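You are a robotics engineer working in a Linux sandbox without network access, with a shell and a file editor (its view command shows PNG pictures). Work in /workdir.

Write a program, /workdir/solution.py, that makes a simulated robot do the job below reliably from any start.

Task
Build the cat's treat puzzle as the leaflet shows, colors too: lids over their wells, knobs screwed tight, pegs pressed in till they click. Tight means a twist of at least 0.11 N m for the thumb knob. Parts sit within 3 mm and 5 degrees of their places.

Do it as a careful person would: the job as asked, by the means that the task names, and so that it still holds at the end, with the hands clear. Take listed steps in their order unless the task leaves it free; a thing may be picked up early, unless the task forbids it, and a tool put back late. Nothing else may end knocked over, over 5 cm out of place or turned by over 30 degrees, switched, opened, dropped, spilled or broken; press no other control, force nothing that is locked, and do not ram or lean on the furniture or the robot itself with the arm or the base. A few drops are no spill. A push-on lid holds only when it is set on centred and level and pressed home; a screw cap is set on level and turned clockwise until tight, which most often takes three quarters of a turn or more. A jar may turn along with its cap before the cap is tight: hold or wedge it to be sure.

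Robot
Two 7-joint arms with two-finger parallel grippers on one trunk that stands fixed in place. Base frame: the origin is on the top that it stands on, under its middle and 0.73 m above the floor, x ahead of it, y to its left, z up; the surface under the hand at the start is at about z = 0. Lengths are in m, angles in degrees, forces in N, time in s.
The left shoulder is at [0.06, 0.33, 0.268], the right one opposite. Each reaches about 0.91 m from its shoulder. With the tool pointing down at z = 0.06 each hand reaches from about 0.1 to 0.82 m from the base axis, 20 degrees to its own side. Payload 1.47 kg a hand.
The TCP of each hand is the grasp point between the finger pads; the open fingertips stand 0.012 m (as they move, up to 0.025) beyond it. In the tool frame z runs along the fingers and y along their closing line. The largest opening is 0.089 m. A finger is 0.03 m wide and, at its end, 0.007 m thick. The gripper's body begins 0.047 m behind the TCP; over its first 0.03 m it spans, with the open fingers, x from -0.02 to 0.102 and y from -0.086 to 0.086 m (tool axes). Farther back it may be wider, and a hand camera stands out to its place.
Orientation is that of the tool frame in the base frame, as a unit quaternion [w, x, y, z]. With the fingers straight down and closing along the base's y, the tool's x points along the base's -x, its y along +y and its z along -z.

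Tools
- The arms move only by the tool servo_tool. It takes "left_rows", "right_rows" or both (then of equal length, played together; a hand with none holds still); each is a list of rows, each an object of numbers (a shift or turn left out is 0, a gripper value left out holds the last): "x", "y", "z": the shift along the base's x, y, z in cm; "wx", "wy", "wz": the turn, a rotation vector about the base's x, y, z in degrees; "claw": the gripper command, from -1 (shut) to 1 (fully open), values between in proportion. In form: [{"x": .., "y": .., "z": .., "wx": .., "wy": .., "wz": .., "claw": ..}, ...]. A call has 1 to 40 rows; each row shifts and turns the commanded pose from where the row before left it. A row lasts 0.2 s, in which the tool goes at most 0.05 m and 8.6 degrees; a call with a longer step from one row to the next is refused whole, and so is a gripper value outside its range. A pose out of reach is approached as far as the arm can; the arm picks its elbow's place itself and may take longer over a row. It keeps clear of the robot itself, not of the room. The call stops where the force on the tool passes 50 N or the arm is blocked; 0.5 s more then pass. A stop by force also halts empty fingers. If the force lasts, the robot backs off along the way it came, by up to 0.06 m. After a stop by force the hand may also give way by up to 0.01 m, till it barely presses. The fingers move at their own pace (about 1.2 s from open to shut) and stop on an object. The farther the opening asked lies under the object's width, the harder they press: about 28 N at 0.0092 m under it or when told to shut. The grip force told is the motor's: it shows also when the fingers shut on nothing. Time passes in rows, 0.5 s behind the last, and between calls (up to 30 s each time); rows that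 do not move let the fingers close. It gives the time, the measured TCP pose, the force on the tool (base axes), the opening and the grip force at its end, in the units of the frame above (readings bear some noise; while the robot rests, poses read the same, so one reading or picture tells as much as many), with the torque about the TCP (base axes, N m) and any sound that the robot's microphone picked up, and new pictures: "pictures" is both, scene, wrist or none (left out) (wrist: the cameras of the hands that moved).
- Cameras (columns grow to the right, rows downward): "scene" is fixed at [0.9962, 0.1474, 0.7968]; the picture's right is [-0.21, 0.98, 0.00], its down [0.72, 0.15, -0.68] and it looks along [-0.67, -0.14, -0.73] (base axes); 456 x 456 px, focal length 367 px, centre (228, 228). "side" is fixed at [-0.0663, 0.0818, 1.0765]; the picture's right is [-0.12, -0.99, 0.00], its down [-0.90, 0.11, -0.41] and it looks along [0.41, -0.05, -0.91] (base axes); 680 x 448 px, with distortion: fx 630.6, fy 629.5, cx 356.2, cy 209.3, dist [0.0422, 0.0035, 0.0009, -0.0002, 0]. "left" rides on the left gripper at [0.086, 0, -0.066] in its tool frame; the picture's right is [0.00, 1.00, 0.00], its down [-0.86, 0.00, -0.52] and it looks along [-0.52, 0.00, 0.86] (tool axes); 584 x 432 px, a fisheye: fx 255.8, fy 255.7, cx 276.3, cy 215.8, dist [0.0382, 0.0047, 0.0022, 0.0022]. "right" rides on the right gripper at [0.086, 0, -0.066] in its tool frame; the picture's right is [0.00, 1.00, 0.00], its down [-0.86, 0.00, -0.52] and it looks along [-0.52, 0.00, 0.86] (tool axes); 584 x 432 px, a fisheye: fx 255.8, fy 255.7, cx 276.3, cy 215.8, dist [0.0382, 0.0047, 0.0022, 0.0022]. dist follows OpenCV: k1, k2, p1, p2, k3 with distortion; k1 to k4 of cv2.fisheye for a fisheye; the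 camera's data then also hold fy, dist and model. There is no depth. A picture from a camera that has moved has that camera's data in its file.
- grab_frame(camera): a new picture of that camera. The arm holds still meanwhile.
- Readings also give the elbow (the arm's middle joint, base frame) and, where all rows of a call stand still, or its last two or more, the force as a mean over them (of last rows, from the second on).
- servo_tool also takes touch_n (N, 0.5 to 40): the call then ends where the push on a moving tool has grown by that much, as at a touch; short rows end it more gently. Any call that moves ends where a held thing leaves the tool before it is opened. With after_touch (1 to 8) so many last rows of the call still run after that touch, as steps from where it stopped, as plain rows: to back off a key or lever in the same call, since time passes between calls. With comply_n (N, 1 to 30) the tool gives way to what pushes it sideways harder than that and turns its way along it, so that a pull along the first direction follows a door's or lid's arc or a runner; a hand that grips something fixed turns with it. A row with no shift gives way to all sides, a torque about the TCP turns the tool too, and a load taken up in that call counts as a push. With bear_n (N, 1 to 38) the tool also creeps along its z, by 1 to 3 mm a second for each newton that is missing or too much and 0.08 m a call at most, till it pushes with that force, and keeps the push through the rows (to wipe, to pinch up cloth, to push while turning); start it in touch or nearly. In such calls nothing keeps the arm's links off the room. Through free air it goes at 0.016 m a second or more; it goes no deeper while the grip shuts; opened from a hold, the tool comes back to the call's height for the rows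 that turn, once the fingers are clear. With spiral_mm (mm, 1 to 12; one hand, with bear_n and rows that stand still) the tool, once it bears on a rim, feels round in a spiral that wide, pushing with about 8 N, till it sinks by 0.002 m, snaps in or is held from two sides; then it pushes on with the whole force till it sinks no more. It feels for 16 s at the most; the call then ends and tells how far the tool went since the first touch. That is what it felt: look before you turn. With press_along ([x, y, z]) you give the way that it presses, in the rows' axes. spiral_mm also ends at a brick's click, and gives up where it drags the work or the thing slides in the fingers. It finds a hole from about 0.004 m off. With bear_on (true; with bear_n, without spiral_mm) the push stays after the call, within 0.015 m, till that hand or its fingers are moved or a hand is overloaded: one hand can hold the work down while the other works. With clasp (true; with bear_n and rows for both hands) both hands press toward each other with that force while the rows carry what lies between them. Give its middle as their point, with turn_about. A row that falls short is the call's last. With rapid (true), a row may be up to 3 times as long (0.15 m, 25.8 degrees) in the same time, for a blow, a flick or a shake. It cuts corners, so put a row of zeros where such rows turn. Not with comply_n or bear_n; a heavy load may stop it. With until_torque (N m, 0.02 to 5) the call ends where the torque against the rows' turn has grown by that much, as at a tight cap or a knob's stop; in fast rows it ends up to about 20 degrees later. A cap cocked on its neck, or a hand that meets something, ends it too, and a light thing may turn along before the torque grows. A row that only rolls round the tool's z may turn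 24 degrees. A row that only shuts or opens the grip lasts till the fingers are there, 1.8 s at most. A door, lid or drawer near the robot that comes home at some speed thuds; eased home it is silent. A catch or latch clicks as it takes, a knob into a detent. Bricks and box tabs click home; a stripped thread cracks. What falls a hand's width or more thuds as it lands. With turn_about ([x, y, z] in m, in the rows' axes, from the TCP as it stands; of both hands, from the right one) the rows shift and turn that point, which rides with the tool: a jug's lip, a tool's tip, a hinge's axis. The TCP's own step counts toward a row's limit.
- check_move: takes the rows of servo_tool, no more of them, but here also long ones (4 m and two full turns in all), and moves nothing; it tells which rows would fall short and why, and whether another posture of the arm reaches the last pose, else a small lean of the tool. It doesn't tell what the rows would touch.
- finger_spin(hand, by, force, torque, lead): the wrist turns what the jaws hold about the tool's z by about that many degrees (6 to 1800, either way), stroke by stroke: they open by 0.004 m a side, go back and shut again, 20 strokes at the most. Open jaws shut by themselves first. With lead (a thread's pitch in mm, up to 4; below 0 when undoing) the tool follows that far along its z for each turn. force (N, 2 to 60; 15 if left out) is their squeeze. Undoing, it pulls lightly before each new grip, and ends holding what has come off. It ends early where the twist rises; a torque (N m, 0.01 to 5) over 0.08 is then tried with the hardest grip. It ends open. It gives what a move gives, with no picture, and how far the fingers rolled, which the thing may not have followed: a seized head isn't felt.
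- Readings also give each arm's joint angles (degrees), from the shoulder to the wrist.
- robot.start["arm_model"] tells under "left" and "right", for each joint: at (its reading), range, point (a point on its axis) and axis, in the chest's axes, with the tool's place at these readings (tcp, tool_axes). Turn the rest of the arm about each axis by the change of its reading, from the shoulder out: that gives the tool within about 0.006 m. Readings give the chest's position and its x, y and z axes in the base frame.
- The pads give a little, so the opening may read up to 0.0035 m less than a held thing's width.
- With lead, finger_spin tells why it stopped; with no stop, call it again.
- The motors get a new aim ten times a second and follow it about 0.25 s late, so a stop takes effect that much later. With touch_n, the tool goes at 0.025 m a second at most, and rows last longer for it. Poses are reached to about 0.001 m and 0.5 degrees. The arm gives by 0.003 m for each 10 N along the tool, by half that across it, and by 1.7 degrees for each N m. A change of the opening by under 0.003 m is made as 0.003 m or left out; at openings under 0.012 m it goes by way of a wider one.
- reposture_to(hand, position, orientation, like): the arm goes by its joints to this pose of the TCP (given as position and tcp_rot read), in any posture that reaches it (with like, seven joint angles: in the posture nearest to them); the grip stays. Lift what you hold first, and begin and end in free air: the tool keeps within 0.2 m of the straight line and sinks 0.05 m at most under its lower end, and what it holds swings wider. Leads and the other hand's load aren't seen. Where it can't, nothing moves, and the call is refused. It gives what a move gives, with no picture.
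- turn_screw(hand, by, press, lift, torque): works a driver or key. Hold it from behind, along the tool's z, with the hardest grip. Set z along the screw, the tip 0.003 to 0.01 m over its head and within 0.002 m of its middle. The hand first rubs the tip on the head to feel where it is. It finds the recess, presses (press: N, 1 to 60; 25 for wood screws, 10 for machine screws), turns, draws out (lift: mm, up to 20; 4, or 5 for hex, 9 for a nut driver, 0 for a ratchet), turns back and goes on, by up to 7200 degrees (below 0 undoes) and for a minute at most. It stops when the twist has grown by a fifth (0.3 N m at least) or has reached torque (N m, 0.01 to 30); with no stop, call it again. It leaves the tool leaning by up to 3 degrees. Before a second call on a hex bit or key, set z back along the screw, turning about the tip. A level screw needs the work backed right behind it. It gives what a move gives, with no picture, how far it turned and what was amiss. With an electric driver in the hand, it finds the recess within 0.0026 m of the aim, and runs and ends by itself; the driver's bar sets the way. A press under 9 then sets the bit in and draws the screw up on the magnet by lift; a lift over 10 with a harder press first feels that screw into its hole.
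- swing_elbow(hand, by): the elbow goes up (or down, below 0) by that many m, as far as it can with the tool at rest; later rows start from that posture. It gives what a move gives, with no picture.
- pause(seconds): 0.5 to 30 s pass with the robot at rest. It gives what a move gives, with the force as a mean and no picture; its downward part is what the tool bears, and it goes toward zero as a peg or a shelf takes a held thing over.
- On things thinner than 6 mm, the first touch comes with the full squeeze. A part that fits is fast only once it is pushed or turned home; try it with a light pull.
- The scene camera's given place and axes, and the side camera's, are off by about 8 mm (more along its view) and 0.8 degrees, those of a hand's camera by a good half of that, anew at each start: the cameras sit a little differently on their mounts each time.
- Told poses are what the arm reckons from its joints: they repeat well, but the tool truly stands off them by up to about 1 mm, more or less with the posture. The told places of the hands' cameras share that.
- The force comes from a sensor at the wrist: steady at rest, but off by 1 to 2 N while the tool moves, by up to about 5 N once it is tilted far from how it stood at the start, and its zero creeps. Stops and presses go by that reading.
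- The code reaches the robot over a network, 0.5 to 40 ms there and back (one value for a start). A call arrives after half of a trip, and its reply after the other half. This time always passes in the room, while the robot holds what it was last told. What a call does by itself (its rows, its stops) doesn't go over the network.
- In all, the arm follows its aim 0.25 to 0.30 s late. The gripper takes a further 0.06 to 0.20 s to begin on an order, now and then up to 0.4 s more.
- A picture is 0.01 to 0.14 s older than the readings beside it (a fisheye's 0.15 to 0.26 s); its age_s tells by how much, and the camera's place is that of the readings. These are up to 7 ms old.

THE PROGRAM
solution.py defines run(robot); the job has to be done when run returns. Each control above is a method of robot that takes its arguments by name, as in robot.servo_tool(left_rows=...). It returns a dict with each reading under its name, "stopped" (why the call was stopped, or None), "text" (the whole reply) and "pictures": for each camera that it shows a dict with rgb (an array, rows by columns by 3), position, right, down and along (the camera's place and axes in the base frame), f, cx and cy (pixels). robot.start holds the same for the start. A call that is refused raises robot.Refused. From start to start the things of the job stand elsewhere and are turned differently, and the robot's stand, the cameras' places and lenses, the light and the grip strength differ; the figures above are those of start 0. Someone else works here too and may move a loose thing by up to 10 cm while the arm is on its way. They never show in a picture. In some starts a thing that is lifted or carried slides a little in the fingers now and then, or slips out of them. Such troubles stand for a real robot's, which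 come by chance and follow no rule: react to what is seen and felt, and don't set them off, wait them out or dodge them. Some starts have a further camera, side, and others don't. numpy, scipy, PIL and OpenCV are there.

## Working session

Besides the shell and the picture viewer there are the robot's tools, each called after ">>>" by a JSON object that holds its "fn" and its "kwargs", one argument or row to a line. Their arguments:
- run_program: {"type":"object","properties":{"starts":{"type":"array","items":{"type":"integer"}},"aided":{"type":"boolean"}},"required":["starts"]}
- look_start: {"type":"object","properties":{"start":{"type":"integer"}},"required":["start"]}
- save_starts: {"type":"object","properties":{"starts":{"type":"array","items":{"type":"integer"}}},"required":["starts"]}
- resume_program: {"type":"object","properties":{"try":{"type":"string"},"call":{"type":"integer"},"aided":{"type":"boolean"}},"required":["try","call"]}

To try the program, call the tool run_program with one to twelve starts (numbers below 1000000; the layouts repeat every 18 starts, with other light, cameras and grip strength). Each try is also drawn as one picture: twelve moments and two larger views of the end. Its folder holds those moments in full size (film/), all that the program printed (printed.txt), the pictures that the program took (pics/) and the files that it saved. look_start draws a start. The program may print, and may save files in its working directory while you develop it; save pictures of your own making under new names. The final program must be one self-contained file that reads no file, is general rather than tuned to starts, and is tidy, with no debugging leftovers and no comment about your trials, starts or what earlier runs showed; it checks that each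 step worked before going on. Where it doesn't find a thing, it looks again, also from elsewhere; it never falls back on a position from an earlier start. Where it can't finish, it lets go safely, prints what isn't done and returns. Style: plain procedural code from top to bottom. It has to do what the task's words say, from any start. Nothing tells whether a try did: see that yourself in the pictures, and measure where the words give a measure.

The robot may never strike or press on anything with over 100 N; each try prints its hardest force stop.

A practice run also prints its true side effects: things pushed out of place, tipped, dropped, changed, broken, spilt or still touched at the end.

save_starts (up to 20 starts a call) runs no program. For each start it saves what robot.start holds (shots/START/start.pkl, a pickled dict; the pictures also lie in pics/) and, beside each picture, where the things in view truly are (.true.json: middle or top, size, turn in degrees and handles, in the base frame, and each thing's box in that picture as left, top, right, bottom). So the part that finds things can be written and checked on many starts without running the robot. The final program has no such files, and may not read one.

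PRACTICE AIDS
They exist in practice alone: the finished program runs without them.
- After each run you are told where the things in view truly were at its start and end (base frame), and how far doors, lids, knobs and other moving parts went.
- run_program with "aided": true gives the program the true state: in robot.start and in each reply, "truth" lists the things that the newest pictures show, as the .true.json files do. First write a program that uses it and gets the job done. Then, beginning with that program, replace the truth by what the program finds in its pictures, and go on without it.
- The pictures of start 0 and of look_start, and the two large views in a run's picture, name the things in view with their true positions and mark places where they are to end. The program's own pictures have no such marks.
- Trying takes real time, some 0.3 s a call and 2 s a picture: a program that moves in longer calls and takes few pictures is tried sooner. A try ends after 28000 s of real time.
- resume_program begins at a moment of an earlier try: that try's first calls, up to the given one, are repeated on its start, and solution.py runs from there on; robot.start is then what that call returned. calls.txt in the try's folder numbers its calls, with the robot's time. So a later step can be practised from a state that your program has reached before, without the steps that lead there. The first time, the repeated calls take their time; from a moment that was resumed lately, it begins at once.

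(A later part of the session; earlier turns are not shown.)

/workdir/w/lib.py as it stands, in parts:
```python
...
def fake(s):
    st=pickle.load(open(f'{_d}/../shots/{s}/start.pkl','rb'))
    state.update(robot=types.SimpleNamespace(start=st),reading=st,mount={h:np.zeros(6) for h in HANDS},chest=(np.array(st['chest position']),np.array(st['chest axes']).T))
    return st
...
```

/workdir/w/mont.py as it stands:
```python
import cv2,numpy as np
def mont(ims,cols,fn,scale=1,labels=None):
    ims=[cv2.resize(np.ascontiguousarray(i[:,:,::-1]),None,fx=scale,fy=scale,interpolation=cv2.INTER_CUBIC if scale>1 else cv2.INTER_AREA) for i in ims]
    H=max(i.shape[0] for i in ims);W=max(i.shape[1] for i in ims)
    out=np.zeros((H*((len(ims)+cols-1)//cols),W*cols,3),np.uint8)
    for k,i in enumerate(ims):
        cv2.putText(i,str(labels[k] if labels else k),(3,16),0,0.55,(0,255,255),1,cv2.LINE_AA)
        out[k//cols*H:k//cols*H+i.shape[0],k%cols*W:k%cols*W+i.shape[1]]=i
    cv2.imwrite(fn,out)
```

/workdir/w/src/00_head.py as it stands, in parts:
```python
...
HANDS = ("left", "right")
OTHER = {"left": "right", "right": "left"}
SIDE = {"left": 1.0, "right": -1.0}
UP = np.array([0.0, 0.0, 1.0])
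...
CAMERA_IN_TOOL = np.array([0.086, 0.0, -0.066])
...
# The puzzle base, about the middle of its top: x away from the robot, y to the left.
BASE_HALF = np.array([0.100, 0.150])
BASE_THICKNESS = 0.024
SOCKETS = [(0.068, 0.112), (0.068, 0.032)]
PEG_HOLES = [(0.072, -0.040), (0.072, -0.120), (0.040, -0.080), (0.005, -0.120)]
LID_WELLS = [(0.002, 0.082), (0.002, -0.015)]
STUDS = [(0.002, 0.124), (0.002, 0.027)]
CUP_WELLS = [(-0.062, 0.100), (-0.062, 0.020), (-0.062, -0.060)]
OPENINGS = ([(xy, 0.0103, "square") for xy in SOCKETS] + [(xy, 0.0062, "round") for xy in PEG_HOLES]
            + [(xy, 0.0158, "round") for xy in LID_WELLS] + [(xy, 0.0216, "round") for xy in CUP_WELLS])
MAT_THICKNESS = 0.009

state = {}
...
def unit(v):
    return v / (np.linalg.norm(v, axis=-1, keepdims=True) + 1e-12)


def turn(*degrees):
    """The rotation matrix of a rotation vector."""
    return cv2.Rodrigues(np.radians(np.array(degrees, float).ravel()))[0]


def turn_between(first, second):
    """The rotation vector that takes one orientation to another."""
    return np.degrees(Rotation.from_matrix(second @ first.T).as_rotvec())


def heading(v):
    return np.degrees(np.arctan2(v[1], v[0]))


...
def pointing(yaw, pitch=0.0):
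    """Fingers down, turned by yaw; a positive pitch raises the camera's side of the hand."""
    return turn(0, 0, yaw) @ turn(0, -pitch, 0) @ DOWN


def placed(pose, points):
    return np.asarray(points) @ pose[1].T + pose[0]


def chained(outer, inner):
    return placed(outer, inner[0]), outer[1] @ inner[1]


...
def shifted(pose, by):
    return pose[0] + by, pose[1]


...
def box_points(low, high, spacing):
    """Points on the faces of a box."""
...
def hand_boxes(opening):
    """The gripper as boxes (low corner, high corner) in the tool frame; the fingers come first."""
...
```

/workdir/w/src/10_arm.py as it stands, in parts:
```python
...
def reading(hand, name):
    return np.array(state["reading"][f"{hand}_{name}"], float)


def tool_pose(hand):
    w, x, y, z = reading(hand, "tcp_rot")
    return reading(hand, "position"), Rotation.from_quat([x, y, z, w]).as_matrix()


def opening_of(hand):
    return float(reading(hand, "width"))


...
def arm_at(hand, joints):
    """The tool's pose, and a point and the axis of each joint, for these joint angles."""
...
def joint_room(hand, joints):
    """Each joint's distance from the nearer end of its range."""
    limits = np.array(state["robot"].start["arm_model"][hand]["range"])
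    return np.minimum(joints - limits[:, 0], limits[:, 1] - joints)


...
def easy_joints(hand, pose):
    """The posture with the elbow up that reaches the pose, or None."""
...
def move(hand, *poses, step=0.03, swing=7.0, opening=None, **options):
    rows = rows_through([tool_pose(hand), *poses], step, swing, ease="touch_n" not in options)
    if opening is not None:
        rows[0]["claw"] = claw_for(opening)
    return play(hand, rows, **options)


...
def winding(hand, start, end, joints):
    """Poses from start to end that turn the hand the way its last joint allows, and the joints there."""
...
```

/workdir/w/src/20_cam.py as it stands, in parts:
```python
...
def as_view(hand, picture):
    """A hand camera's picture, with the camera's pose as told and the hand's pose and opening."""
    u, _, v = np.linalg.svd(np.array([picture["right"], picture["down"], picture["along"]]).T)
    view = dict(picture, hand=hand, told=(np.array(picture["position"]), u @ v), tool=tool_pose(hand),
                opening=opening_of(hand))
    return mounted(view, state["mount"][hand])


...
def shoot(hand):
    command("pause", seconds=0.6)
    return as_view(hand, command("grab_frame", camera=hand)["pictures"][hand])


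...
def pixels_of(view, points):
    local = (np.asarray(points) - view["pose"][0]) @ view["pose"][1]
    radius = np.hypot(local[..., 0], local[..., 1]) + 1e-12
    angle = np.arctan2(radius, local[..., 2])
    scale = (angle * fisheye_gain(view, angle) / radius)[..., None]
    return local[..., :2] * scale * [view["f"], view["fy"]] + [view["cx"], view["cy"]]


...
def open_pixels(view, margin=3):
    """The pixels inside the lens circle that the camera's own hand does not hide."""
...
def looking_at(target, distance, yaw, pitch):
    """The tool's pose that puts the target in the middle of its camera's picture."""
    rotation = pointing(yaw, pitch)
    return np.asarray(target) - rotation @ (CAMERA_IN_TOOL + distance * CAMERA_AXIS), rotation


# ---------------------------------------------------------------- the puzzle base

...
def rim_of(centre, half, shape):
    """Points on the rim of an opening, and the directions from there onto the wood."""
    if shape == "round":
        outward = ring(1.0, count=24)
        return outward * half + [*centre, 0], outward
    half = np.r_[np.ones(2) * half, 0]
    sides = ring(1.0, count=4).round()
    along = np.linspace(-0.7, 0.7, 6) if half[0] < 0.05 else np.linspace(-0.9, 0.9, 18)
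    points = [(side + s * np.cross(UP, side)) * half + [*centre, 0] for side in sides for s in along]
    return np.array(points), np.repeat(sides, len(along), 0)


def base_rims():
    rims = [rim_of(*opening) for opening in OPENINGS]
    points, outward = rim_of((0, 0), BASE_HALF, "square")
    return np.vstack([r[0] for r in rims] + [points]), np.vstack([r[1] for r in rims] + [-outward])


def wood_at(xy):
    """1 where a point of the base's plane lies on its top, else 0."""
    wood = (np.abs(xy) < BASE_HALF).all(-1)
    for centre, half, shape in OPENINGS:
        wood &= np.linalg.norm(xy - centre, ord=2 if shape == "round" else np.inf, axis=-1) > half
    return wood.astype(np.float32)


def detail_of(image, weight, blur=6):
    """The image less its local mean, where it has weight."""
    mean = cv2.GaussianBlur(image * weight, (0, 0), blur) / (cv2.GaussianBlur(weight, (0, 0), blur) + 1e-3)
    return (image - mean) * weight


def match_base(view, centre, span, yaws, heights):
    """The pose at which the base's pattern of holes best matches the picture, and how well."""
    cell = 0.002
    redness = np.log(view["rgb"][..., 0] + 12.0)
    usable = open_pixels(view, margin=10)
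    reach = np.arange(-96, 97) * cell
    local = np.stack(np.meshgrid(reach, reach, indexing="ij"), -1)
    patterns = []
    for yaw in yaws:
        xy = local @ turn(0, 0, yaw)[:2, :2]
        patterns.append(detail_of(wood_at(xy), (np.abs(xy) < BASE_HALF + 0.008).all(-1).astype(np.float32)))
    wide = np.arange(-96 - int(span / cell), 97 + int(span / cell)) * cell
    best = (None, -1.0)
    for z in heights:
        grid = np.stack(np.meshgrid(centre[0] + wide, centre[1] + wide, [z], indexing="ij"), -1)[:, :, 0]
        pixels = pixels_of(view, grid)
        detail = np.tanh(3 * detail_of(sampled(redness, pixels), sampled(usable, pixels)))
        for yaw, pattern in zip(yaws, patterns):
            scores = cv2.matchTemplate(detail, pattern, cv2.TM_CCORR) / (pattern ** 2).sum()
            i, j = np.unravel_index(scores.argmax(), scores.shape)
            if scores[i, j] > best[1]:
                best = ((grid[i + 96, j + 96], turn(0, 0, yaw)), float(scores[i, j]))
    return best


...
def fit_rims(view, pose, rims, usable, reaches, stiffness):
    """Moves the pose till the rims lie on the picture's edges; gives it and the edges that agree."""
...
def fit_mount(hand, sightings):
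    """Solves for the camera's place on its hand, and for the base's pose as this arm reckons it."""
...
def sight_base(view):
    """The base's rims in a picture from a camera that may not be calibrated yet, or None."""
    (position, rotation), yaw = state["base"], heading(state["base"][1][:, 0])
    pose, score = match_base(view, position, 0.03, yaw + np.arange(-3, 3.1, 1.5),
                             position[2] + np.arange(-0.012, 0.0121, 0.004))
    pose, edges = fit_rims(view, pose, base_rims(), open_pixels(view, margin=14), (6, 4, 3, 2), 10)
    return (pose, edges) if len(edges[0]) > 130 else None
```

View /workdir/w/v.png

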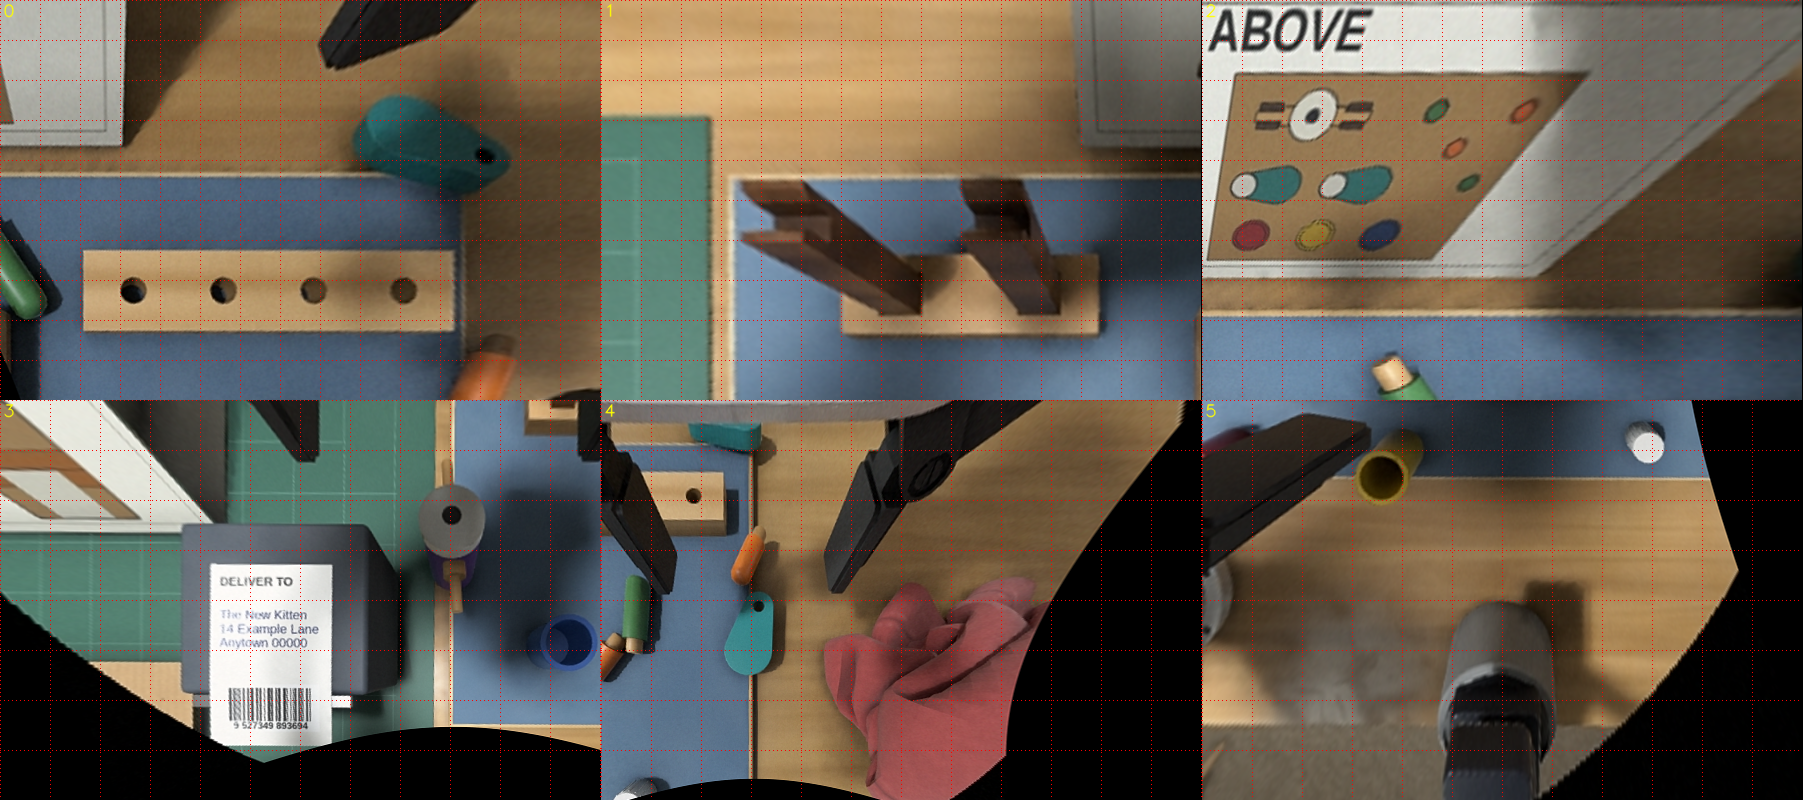

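```bash
cd /workdir/w; sed -i "s/a positive pitch raises the camera's side of the hand/a positive pitch lowers the camera's side of the hand/" src/00_head.py; cat > t3.py <<'E'
from lib import *
fake(0)
for xy in [(.187,.291),(.186,.421),(.195,.359),(.218,.125)]:
    print(xy)
    for yaw,pitch in [(180,0),(180,10),(180,20),(135,20),(0,-25),(45,-25),(45,-35),(-45,-30)]:
        R=pointing(yaw,pitch);o=[]
        for z in (.035,.11):
            p=np.array([*xy,z])-R[:,2]*.02;t=time.time()
            q=easy_joints('left',(p,R));o.append(None if q is None else (q.round().astype(int).tolist()))
        print('  ',yaw,pitch,*o,round(time.time()-t,3))
E
python3 t3.py
```

```text
(0.187, 0.291)
   180 0 [18, -90, -12, 196, -13, 75, 22] [24, -88, -9, 183, -9, 85, 25] 0.002
   180 10 [20, -53, -13, 185, -9, 57, 19] [22, -66, -11, 177, -7, 79, 21] 0.002
   180 20 [22, -33, -14, 177, -5, 56, 15] [22, -48, -12, 170, -4, 77, 17] 0.002
   135 20 [37, -34, -13, 177, -16, 57, -7] [38, -49, -11, 170, -13, 79, -8] 0.002
   0 -25 [23, -26, -15, 172, -3, 57, -168] [22, -41, -13, 167, -3, 78, -165] 0.002
   45 -25 [4, -35, -16, 179, 7, 56, -147] [2, -51, -14, 173, 5, 77, -142] 0.002
   45 -35 [2, -20, -18, 172, 14, 59, -158] [-1, -37, -15, 167, 10, 79, -150] 0.002
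   -45 -30 [42, -19, -14, 169, -14, 60, 175] [43, -34, -13, 164, -13, 80, 175] 0.001
(0.186, 0.421)
   180 0 [-32, -65, -12, 191, -13, 55, -29] [-28, -76, -10, 181, -10, 76, -28] 0.002
   180 10 [-22, -44, -12, 182, -17, 51, -18] [-19, -59, -10, 174, -13, 74, -19] 0.002
   180 20 [-14, -29, -13, 174, -18, 54, -12] [-13, -44, -11, 168, -15, 75, -13] 0.002
   135 20 [-6, -42, -10, 182, -30, 54, -38] [-1, -58, -9, 175, -23, 78, -42] 0.002
   0 -25 [-11, -22, -13, 170, -17, 56, 170] [-10, -37, -12, 164, -15, 76, 169] 0.002
   45 -25 [-26, -19, -15, 168, -3, 56, -172] [-26, -34, -14, 162, -4, 75, -169] 0.002
   45 -35 [-25, -7, -16, 159, 1, 62, -176] [-25, -21, -15, 155, -1, 80, -172] 0.002
   -45 -30 [4, -28, -11, 176, -33, 57, 155] [8, -46, -10, 171, -27, 79, 149] 0.001
(0.195, 0.359)
   180 0 [-10, -83, -12, 194, -13, 69, -7] [-5, -86, -9, 183, -9, 83, -4] 0.002
   180 10 [-3, -50, -12, 184, -13, 56, -1] [0, -63, -10, 176, -10, 78, -1] 0.002
   180 20 [3, -31, -13, 175, -12, 56, 1] [4, -46, -12, 169, -10, 77, 1] 0.002
   135 20 [15, -39, -11, 180, -23, 57, -22] [18, -55, -10, 173, -19, 80, -25] 0.002
   0 -25 [5, -24, -14, 171, -10, 58, -180] [5, -39, -13, 165, -9, 78, -179] 0.002
   45 -25 [-12, -26, -16, 173, 2, 56, -161] [-13, -41, -14, 167, 1, 77, -157] 0.002
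   45 -35 [-12, -12, -17, 165, 7, 61, -168] [-14, -27, -15, 161, 4, 79, -163] 0.002
   -45 -30 [23, -24, -12, 173, -24, 60, 166] [26, -40, -11, 167, -20, 81, 162] 0.002
(0.218, 0.125)
   180 0 [63, -21, -13, 171, -10, 30, 59] [64, -37, -12, 166, -9, 51, 60] 0.002
   180 10 [62, -16, -16, 165, 5, 37, 43] [60, -29, -14, 160, 1, 55, 48] 0.002
   180 20 [59, -8, -17, 158, 15, 46, 30] [56, -21, -15, 154, 9, 62, 37] 0.001
   135 20 [66, -4, -15, 152, 1, 51, 5] [65, -15, -15, 148, -2, 67, 8] 0.002
   0 -25 [57, -4, -17, 154, 19, 51, -155] [55, -17, -16, 150, 13, 65, -147] 0.002
   45 -25 [56, -17, -22, 168, 32, 36, -127] [48, -33, -16, 165, 20, 53, -114] 0.002
   45 -35 [50, -10, -23, 164, 43, 46, -144] [42, -26, -18, 162, 30, 58, -128] 0.002
   -45 -30 [66, 6, -16, 143, 4, 62, -178] [65, -5, -15, 139, 1, 75, -175] 0.002
```

```bash
cd /workdir/w/src; python3 - <<'E'
import re
s=open('00_head.py').read()
s=s.replace('''OPENINGS = ([(xy, 0.0103, "square") for xy in SOCKETS] + [(xy, 0.0062, "round") for xy in PEG_HOLES]
            + [(xy, 0.0158, "round") for xy in LID_WELLS] + [(xy, 0.0216, "round") for xy in CUP_WELLS])
MAT_THICKNESS = 0.009
''','''BASE = (BASE_HALF, [(xy, 0.0103, "square") for xy in SOCKETS] + [(xy, 0.0062, "round") for xy in PEG_HOLES]
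        + [(xy, 0.0158, "round") for xy in LID_WELLS] + [(xy, 0.0216, "round") for xy in CUP_WELLS])

# The project board and what belongs to it, about the middle of its mat.
MAT_HALF = np.array([0.185, 0.400])
MAT_THICKNESS = 0.009
RACK = (np.array([0.020, 0.0925]), [((0.0, y), 0.0066, "round") for y in (-0.0675, -0.0225, 0.0225, 0.0675)])
RACK_TOP = np.array([0.115, -0.2825, 0.016])
STAND_HALF = np.array([0.020, 0.065])
STAND_TOP = np.array([0.115, 0.265, 0.016])
LEAFLET_FOOT = np.array([0.2, 0.0, -0.008])
LEAFLET_LEAN = 29.6
''')
s=s.replace("BASE_HALF = np.array([0.100, 0.150])\n","").replace("BASE = (BASE_HALF, [","BASE = (np.array([0.100, 0.150]),\n        [")
open('00_head.py','w').write(s)
s=open('20_cam.py').read()
s=s.replace("# ---------------------------------------------------------------- the puzzle base","# ---------------------------------------------------------------- wooden plates with holes: the base and the rack")
s=s.replace('''    along = np.linspace(-0.7, 0.7, 6) if half[0] < 0.05 else np.linspace(-0.9, 0.9, 18)''','''    along = np.linspace(-0.7, 0.7, 6) if half[1] < 0.05 else np.linspace(-0.85, 0.85, 18)''')
s=s.replace('''def base_rims():
    rims = [rim_of(*opening) for opening in OPENINGS]
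    points, outward = rim_of((0, 0), BASE_HALF, "square")''','''def rims_of(plate):
    rims = [rim_of(*opening) for opening in plate[1]]
    points, outward = rim_of((0, 0), plate[0], "square")''')
s=s.replace('''def wood_at(xy):
    """1 where a point of the base's plane lies on its top, else 0."""
    wood = (np.abs(xy) < BASE_HALF).all(-1)
    for centre, half, shape in OPENINGS:''','''def wood_at(plate, xy):
    """1 where a point in the plane of the plate's top lies on its wood, else 0."""
    wood = (np.abs(xy) < plate[0]).all(-1)
    for centre, half, shape in plate[1]:''')
s=s.replace('''def match_base(view, centre, span, yaws, heights):
    """The pose at which the base's pattern''','''def match_plate(view, plate, centre, span, yaws, heights):
    """The pose at which the plate's pattern''')
s=s.replace("detail_of(wood_at(xy), (np.abs(xy) < BASE_HALF + 0.008)","detail_of(wood_at(plate, xy), (np.abs(xy) < plate[0] + 0.008)")
s=s.replace("match_base(view, position,","match_plate(view, BASE, position,").replace("base_rims()","rims_of(BASE)")
open('20_cam.py','w').write(s)
E
cat > 30_scene.py <<'E'
# ---------------------------------------------------------------- keeping clear of things

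def solid(pose, centre, half, is_round=False):
    """A box, or a cylinder about z, with its middle at a point of the given frame."""
    return (placed(pose, np.array(centre, float)), pose[1]), np.array(half, float), is_round


def distance_to(body, points):
    (position, rotation), half, is_round = body
    local = (points - position) @ rotation
    if is_round:
        over = np.c_[np.hypot(local[:, 0], local[:, 1]) - half[0], np.abs(local[:, 2]) - half[2]]
    else:
        over = np.abs(local) - half
    return np.linalg.norm(np.maximum(over, 0), axis=1) + np.minimum(over.max(1), 0)


def ground():
    """What parts may lie on: the table, the mat and the base."""
    return [solid(state["board"], (0, 0, -MAT_THICKNESS - 0.1), (3, 3, 0.1)),
            solid(state["board"], (0, 0, -0.05), (*MAT_HALF, 0.05)),
            solid(state["base"], (0, 0, -0.05), (*BASE[0], 0.05))]


def fixtures():
    """The racks, the leaflet, the gear beside the board, the camera pole and the arms' own columns."""
    board, room = state["board"], (np.zeros(3), np.eye(3))
    leaflet = chained(board, (LEAFLET_FOOT, turn(0, LEAFLET_LEAN, 0)))
    bodies = [solid(board, RACK_TOP - [0, 0, 0.02], (*RACK[0], 0.02)),
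              solid(board, STAND_TOP - [0, 0, 0.02], (*STAND_HALF, 0.02)),
              solid(leaflet, (0.05, 0, 0.153), (0.05, 0.212, 0.155)),
              solid(board, (0.35, 0, 0.07), (0.05, 0.212, 0.09)),
              solid(board, (-0.17, 0.70, 0), (0.17, 0.25, 0.08)),
              solid(board, (0.10, 0.85, 0), (0.15, 0.30, 0.25)),
              solid(board, (-0.08, -0.62, 0), (0.11, 0.14, 0.05)),
              solid(room, (0, 0, 0.4), (0.06, 0.06, 0.4), True)]
    bodies += [solid(state["base"], (*xy, 0.0125), (0.005, 0.005, 0.0125), True) for xy in STUDS]
    for hand in HANDS:
        x, y, z = state["shoulder"][hand]
        bodies += [solid(room, (x, y, 0), (0.065, 0.065, 0.02), True), solid(room, (x, y, 0), (0.048, 0.048, z), True),
                   solid(room, (x, y, z), (0.08, 0.08, 0.08), True)]
    return bodies


def solids_of(part):
    return [solid(part["pose"], *body) for body in KINDS[part["kind"]]["solids"]]


def obstacles(*ignored):
    """The fixtures and all parts that are not in a hand, but for the ignored ones."""
    skipped = [*ignored, *state["held"].values()]
    return fixtures() + [body for part in state["parts"] if not any(part is other for other in skipped)
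                         for body in solids_of(part)]


def hand_points(opening):
    boxes = hand_boxes(opening)
    return np.vstack([box_points(low, high, 0.006 if k < 4 else 0.014 if k < 14 else 0.03)
                      for k, (low, high) in enumerate(boxes)])


def clearance(points, bodies, enough=0.05):
    """The least distance between the points and the bodies, up to what is enough."""
    low, high = points.min(0) - enough, points.max(0) + enough
    least = enough
    for body in bodies:
        extent = np.abs(body[0][1]) @ body[1]
        if (body[0][0] + extent > low).all() and (body[0][0] - extent < high).all():
            least = min(least, distance_to(body, points).min())
    return least


def moving_points(hand, opening=None):
    """The hand and what it holds, in the tool frame."""
    points = hand_points(opening_of(hand) if opening is None else opening)
    part = state["held"].get(hand)
    if part is not None:
        points = np.vstack([points, placed(part["grip"], KINDS[part["kind"]]["outline"])])
    return points


def along(poses, step=0.02, swing=10.0):
    """Closely spaced poses on the straight lines through the given ones."""
    for start, end in zip(poses, poses[1:]):
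        shift, rotation = end[0] - start[0], turn_between(start[1], end[1])
        count = 1 + int(max(np.linalg.norm(shift) / step, np.linalg.norm(rotation) / swing))
        for share in np.arange(1, count + 1) / count:
            yield start[0] + share * shift, turn(share * rotation) @ start[1]


def route(hand, goal, start=None, joints=None):
    """The lowest clear way to the goal, up, over and down; gives its poses and the joints at its end."""
    start = tool_pose(hand) if start is None else start
    joints = reading(hand, "joint angles") if joints is None else joints
    points, bodies = moving_points(hand), ground() + obstacles()
    needed = min(0.018, *(clearance(placed(pose, points), bodies) - 0.002 for pose in (start, goal)))
    lowest = max(start[0][2], goal[0][2])
    best = (-1.0, None)
    for height in (0.0, *np.arange(lowest, max(0.34, lowest + 0.01), 0.03)):
        first, last = (shifted(pose, UP * max(0.0, height - pose[0][2])) for pose in (start, goal))
        over, end = winding(hand, first, last, joints)
        poses = [first, *over, goal]
        room = 1.0
        for pose in along([start, *poses]):
            room = min(room, clearance(placed(pose, points), bodies, 0.02))
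            if room < min(needed, best[0]):
                break
        if room > best[0]:
            best = (room, (poses, end))
        if room >= needed:
            break
    return best[1]


def near(hand, pose, shift=0.004, rotation=2.0):
    here = tool_pose(hand)
    return np.linalg.norm(here[0] - pose[0]) < shift and np.linalg.norm(turn_between(here[1], pose[1])) < rotation


def travel(hand, goal, opening=None):
    """Takes the hand to the goal, clear of everything known; tells whether it got there."""
    loaded = hand in state["held"]
    poses, _ = route(hand, goal)
    move(hand, *poses, step=0.025 if loaded else 0.04, swing=7.0 if loaded else 8.0, opening=opening)
    return near(hand, goal)


def posture_room(hand, pose):
    """How far the tightest joint stays from its end at this pose, in the usual posture."""
    joints = easy_joints(hand, pose)
    return -90.0 if joints is None else float(joint_room(hand, joints).min())


def effort(hand, pose):
    """How far the arm's joints have to turn to get to the pose."""
    joints = easy_joints(hand, pose)
    return np.inf if joints is None else float(np.abs(joints - reading(hand, "joint angles")).max())


def park(hand):
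    """Takes the hand out of the other's way, to its own end of the board."""
    goal = (state["shoulder"][hand] * [1, 1, 0] + [0.36, 0.07 * SIDE[hand], 0.30], pointing(90 * SIDE[hand]))
    return near(hand, goal, 0.02, 10) or travel(hand, goal)


def hidden_from(position, target, bodies):
    sight = np.linspace(position, target + unit(position - target) * 0.015, 40)
    return clearance(sight, bodies, 0.01) < 0.003


def viewpoints(hand, target, distance, ignored=(), pitches=(-20, 0, 15)):
    """Clear poses from which the hand's camera sees the target, the handiest first."""
    points, bodies = moving_points(hand), ground() + obstacles()
    screens = obstacles(*ignored)
    options = []
    for yaw, pitch in itertools.product(range(0, 360, 30), pitches):
        pose = looking_at(target, distance, yaw, pitch)
        if posture_room(hand, pose) > 8 and clearance(placed(pose, points), bodies) > 0.02:
            blocked = hidden_from(placed(pose, CAMERA_IN_TOOL), np.asarray(target), screens)
            options.append((effort(hand, pose) + 300 * blocked, pose))
    return [pose for _, pose in sorted(options, key=lambda option: option[0])]


# ---------------------------------------------------------------- finding the base and the board

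def find_base(views):
    """Sets the base's rough pose from the picture that shows it best; tells whether one does."""
    matches = [match_plate(view, BASE, (0.4, 0.0), 0.3, np.arange(0, 360, 4), [0.033]) for view in views]
    pose, score = max(matches, key=lambda match: match[1])
    state["base"] = pose
    state["board"] = shifted(pose, -UP * BASE_THICKNESS)
    return score > 0.4


def calibrate(hand):
    """Looks at the base from several sides to find where the hand's camera really sits."""
    sightings = []
    tours = [(0, -22, 0.26), (50, 18, 0.27), (100, -25, 0.22), (170, -12, 0.25), (110, 20, 0.28), (60, -10, 0.22),
             (20, 5, 0.28), (140, -15, 0.28)]
    for yaw, pitch, distance in tours:
        yaw = SIDE[hand] * yaw + heading(state["base"][1][:, 0])
        if travel(hand, looking_at(state["base"][0], distance, yaw, pitch)):
            view = shoot(hand)
            sighting = sight_base(view)
            if sighting is not None:
                sightings.append((view, sighting[1]))
        if len(sightings) >= 5:
            pose, error = fit_mount(hand, sightings)
            if error < 0.3:
                state["base"] = state["base for"][hand] = pose
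                return [view for view, _ in sightings]
    return None


def find_board(hand):
    """Sets the board's pose from its peg rack; tells whether the rack was seen."""
    guess = placed(state["board"], RACK_TOP)
    yaw = heading(state["base"][1][:, 0])
    for distance in (0.26, 0.34):
        for pose in viewpoints(hand, guess, distance, pitches=(-20,))[:3]:
            if not travel(hand, pose):
                continue
            view = shoot(hand)
            rack, score = match_plate(view, RACK, guess, 0.12, yaw + np.arange(-30, 31, 2), [guess[2]])
            rack, edges = fit_rims(view, rack, rims_of(RACK), open_pixels(view), (4, 3, 2),
                                   np.array([0, 0, 3e3, 1e5, 1e5, 0]))
            if score > 0.4 and len(edges[0]) > 80:
                state["board"] = chained((rack[0] * [1, 1, 0] + guess * UP, rack[1]), (-RACK_TOP, np.eye(3)))
                return view
    return None


def begin(robot):
    start = robot.start
    state.clear()
    state.update({"robot": robot, "reading": start, "parts": [], "held": {}, "base for": {},
                  "mount": {hand: np.zeros(6) for hand in HANDS},
                  "chest": (np.array(start["chest position"]), np.array(start["chest axes"]).T)})
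    state["shoulder"] = {hand: arm_at(hand, np.zeros(7))[1][0] for hand in HANDS}


E
cd ..; cat > dev_collect.py <<'E'
import pickle,time
KINDS={'x':{'solids':[]}}
def run(robot):
    begin(robot)
    T={}
    for t in robot.start['truth']: T[(t['name'],tuple(t['centre']))]=t
    for t in T.values():
        if t['name'] in('puzzle base','treat puzzle leaflet','blue project board'): continue
        KINDS[t['name']]={'solids':[((0,0,0),(.03,.03,t['foot_top_z'][1]-t['centre'][2]),True)]}
        state['parts'].append({'kind':t['name'],'pose':(np.array(t['centre']),np.eye(3)),'truth':t})
    print(find_base([as_view(h,robot.start['pictures'][h]) for h in HANDS]))
    D=[];cal={}
    for h in HANDS:
        park(OTHER[h]);t=time.time()
        cal[h]=calibrate(h);print(h,state['mount'][h].round(4),state['base'][0].round(4),turn_between(np.eye(3),state['base'][1]).round(2),len(cal[h]),time.time()-t)
        if h=='right': cal['rack']=find_board(h);print('board',state['board'][0].round(4),turn_between(np.eye(3),state['board'][1]).round(2))
        for part in sorted(state['parts'],key=lambda p:p['pose'][0][1]*SIDE[h]):
            c=part['pose'][0]
            if ('left' if part['kind'] in('treat cup','forked post','tipping drum') else 'right')!=h: continue
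            V=[];d=0.16 if c[2]<0.04 else 0.2
            ps=viewpoints(h,c,d,[part]) or viewpoints(h,c,d+.06,[part]) or viewpoints(h,c,d+.12,[part],(-30,0,30))
            for p in ps:
                if V and np.linalg.norm(placed(p,CAMERA_IN_TOOL)-V[0]['pose'][0])<0.08: continue
                ok=travel(h,p)
                if not ok: print('short',part['kind'],c,state['reading']['stopped'],reading(h,'joint angles'),easy_joints(h,p).round())
                V.append(shoot(h))
                if len(V)==2: break
            if len(V)<2: print('no view',part['kind'],c)
            D.append((part['truth'],V))
    pickle.dump((D,cal,{k:state[k] for k in('base','board','mount','base for')}),open('data.pkl','wb'))
E
cat > mk.sh <<'E'
#!/bin/bash
cd /workdir/w; cat src/*.py $@ > ../solution.py; python3 -m py_compile ../solution.py; rm -rf ../__pycache__
E
chmod +x mk.sh; ./mk.sh dev_collect.py
```

```text
(no output)
```

>>> {"fn": "run_program", "kwargs": {
  "starts": [0,5,12],
  "aided": true
}}

```text
start 0: the program ran to its end; ended at 174 s after 119 calls; force stops 0; side effects: none; picture: runs/006_start0/film.png
truly, at the start (base frame, m): treat cup middle [0.206, 0.254, 0.028], turned 70.0 degrees; treat cup middle [0.206, 0.095, 0.028], turned -101.0 degrees; treat cup middle [0.253, 0.356, 0.028], turned 134.0 degrees; swivel lid middle [0.554, -0.324, 0.013], turned 61.0 degrees; swivel lid middle [0.361, -0.35, 0.015], turned 167.0 degrees; forked post middle [0.475, 0.35, 0.059], turned -90.0 degrees; forked post middle [0.475, 0.28, 0.059], turned -90.0 degrees; tipping drum middle [0.326, 0.447, 0.045], turned -176.0 degrees; tall peg middle [0.491, -0.097, 0.018], turned 125.0 degrees; short peg middle [0.339, -0.218, 0.018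], turned 51.0 degrees; short peg middle [0.429, -0.347, 0.018], turned -114.0 degrees; tall peg middle [0.377, -0.247, 0.018], turned 86.0 degrees; thumb knob middle [0.22, -0.133, 0.019], turned 33.0 degrees; thumb knob middle [0.213, -0.246, 0.019], turned 65.0 degrees; puzzle base middle [0.365, 0.05, 0.033], turned -90.0 degrees; treat puzzle leaflet middle [0.657, 0.05, 0.133], turned -90.0 degrees
truly, at the end (base frame, m): treat cup middle [0.206, 0.254, 0.028], turned 70.0 degrees; treat cup middle [0.206, 0.095, 0.028], turned -101.0 degrees; treat cup middle [0.277, 0.259, 0.028], turned 130.0 degrees; swivel lid middle [0.554, -0.324, 0.013], turned 61.0 degrees; swivel lid middle [0.361, -0.35, 0.015], turned 167.0 degrees; forked post middle [0.475, 0.35, 0.059], turned -90.0 degrees; forked post middle [0.475, 0.28, 0.059], turned -90.0 degrees; tipping drum middle [0.326, 0.447, 0.045], turned -176.0 degrees; tall peg middle [0.491, -0.097, 0.018], turned 125.0 degrees; short peg middle [0.339, -0.218, 0.018], turned 52.0 degrees; short peg middle [0.429, -0.347, 0.018], turned -114.0 degrees; tall peg middle [0.377, -0.247, 0.018], turned 86.0 degrees; thumb knob middle [0.22, -0.133, 0.019], turned 33.0 degrees; thumb knob middle [0.213, -0.246, 0.019], turned 65.0 degrees; red shorts middle [0.304, -0.529, 0.034], its own corners (two of the hem, then the upper outer ends) [[0.258, -0.519, 0.001], [0.267, -0.648, 0.001], [0.371, -0.647, 0.005], [0.397, -0.499, 0.002]], the middle of its top edge [0.324, -0.605, 0.001], 18% lying open; address label middle [0.24, 0.56, 0.077], turned -90.0 degrees
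True
left [-0.0019 -0.0021  0.0045 -0.0057  0.0072  0.0056] [0.3642 0.0511 0.0342] [ 0.04 -0.02 -0.09] 5 19.08048152923584
right [-0.0015  0.0003 -0.0005 -0.0021  0.0072  0.0053] [0.3654 0.0488 0.034 ] [ 0.05 -0.03 -0.03] 5 19.52589440345764
board [0.3603 0.0489 0.009 ] [-0.  0. -0.]

start 5: the program ran to its end; ended at 167 s after 119 calls; force stops 0; side effects: none; picture: runs/006_start5/film.png
truly, at the start (base frame, m): treat cup middle [0.195, 0.359, 0.028], turned -48.0 degrees; treat cup middle [0.293, 0.302, 0.028], turned 165.0 degrees; treat cup middle [0.204, 0.153, 0.028], turned -144.0 degrees; swivel lid middle [0.375, -0.179, 0.015], turned -90.0 degrees; swivel lid middle [0.432, -0.288, 0.015], turned 82.0 degrees; forked post middle [0.475, 0.35, 0.059], turned -90.0 degrees; forked post middle [0.475, 0.28, 0.059], turned -90.0 degrees; tipping drum middle [0.368, 0.413, 0.045], turned -127.0 degrees; tall peg middle [0.524, -0.147, 0.018], turned 166.0 degrees; short peg middle [0.374, -0.395, 0.009], turned 143.0 degrees; short peg middle [0.534, -0.288, 0.018], turned -177.0 degrees; tall peg middle [0.409, -0.366, 0.009], turned -105.0 degrees; thumb knob middle [0.218, -0.16, 0.019], turned 169.0 degrees; thumb knob middle [0.26, -0.332, 0.019], turned 80.0 degrees; puzzle base middle [0.365, 0.05, 0.033], turned -90.0 degrees; blue project board middle [0.36, 0.05, 0.013], turned -90.0 degrees
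truly, at the end (base frame, m): treat cup middle [0.195, 0.359, 0.028], turned -48.0 degrees; treat cup middle [0.293, 0.302, 0.028], turned 165.0 degrees; treat cup middle [0.204, 0.153, 0.028], turned -144.0 degrees; swivel lid middle [0.375, -0.179, 0.015], turned -90.0 degrees; swivel lid middle [0.432, -0.288, 0.015], turned 82.0 degrees; forked post middle [0.475, 0.35, 0.059], turned -90.0 degrees; forked post middle [0.475, 0.28, 0.059], turned -90.0 degrees; tipping drum middle [0.368, 0.413, 0.045], turned -127.0 degrees; tall peg middle [0.524, -0.147, 0.018], turned 166.0 degrees; short peg middle [0.374, -0.395, 0.009], turned 143.0 degrees; short peg middle [0.534, -0.288, 0.018], turned -177.0 degrees; tall peg middle [0.409, -0.366, 0.009], turned -105.0 degrees; thumb knob middle [0.218, -0.16, 0.019], turned 169.0 degrees; thumb knob middle [0.26, -0.332, 0.019], turned 80.0 degrees; red shorts middle [0.303, -0.529, 0.034], its own corners (two of the hem, then the upper outer ends) [[0.258, -0.519, 0.001], [0.267, -0.648, 0.001], [0.371, -0.648, 0.005], [0.397, -0.499, 0.002]], the middle of its top edge [0.324, -0.605, 0.001], 18% lying open; address label middle [0.24, 0.56, 0.077], turned -90.0 degrees
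True
left [ 0.0029 -0.0008  0.0027 -0.0003 -0.0032  0.0068] [0.3639 0.0494 0.0338] [-0.03 -0.03 -0.13] 5 19.79384183883667
right [-0.0055 -0.0055 -0.0037  0.005   0.018  -0.0066] [0.3663 0.0493 0.0344] [-0.04 -0.03  0.11] 5 18.34360098838806
board [0.3606 0.049  0.009 ] [0.   0.   0.11]

start 12: the program ran to its end; ended at 160 s after 116 calls; force stops 0; side effects: none; picture: runs/006_start12/film.png
truly, at the start (base frame, m): treat cup middle [0.187, 0.255, 0.028], turned 114.0 degrees; treat cup middle [0.311, 0.465, 0.025], turned 177.0 degrees; treat cup middle [0.211, 0.418, 0.028], turned -89.0 degrees; swivel lid middle [0.322, -0.221, 0.015], turned 102.0 degrees; swivel lid middle [0.358, -0.365, 0.012], turned 40.0 degrees; forked post middle [0.475, 0.35, 0.059], turned -90.0 degrees; forked post middle [0.475, 0.28, 0.059], turned -90.0 degrees; tipping drum middle [0.522, 0.432, 0.045], turned -84.0 degrees; tall peg middle [0.521, -0.142, 0.018], turned 155.0 degrees; short peg middle [0.386, -0.239, 0.018], turned 142.0 degrees; short peg middle [0.417, -0.182, 0.018], turned 88.0 degrees; tall peg middle [0.538, -0.274, 0.018], turned 171.0 degrees; thumb knob middle [0.251, -0.157, 0.019], turned -132.0 degrees; thumb knob middle [0.265, -0.298, 0.019], turned 47.0 degrees; puzzle base middle [0.365, 0.05, 0.033], turned -90.0 degrees; blue project board middle [0.36, 0.05, 0.013], turned -90.0 degrees
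truly, at the end (base frame, m): treat cup middle [0.187, 0.255, 0.028], turned 114.0 degrees; treat cup middle [0.311, 0.465, 0.025], turned 177.0 degrees; treat cup middle [0.211, 0.418, 0.028], turned -89.0 degrees; swivel lid middle [0.322, -0.221, 0.015], turned 102.0 degrees; swivel lid middle [0.358, -0.365, 0.012], turned 40.0 degrees; forked post middle [0.475, 0.35, 0.059], turned -90.0 degrees; forked post middle [0.475, 0.28, 0.059], turned -90.0 degrees; tipping drum middle [0.522, 0.432, 0.045], turned -84.0 degrees; tall peg middle [0.521, -0.142, 0.018], turned 155.0 degrees; short peg middle [0.386, -0.239, 0.018], turned 142.0 degrees; short peg middle [0.417, -0.182, 0.018], turned 88.0 degrees; tall peg middle [0.538, -0.274, 0.018], turned 171.0 degrees; thumb knob middle [0.251, -0.157, 0.019], turned -132.0 degrees; thumb knob middle [0.265, -0.298, 0.019], turned 47.0 degrees; red shorts middle [0.303, -0.529, 0.034], its own corners (two of the hem, then the upper outer ends) [[0.258, -0.519, 0.001], [0.267, -0.648, 0.001], [0.371, -0.648, 0.005], [0.397, -0.499, 0.002]], the middle of its top edge [0.324, -0.605, 0.001], 18% lying open; address label middle [0.24, 0.56, 0.077], turned -90.0 degrees
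True
left [-0.0001 -0.0043  0.007  -0.0035 -0.0014  0.003 ] [0.3662 0.0513 0.034 ] [ 0.02 -0.02 -0.19] 5 19.109843730926514
no view treat cup [0.187 0.255 0.028]
right [-0.0017 -0.0003  0.0105 -0.0027 -0.0133  0.0106] [0.3637 0.05   0.0346] [ 0.07 -0.05 -0.2 ] 5 18.89747953414917
board [0.3594 0.0503 0.009 ] [ 0.    0.   -0.18]
```

```bash
cd /workdir/w; for s in 0 5 12; do cp ../runs/006_start$s/data.pkl data$s.pkl; done; cat >> lib.py <<'E'
def crop(v,P,half=55,sc=3):
    u=np.round(pixels_of(v,np.array(P))).astype(int);im=cv2.copyMakeBorder(v['rgb'],200,200,200,200,0)[u[1]+200-half:u[1]+200+half,u[0]+200-half:u[0]+200+half]
    return cv2.resize(im,None,fx=sc,fy=sc,interpolation=cv2.INTER_CUBIC),u-half
E
python3 -c "
from lib import *
D,cal,st=pickle.load(open('data0.pkl','rb'))
ims=[crop(v,t['centre'],65,2)[0] for t,V in D for v in V]
mont(ims,7,'v.png',labels=[f'{i}{k}' for i,(t,V) in enumerate(D) for k in 'ab'])
"
```

```text
(no output)
```

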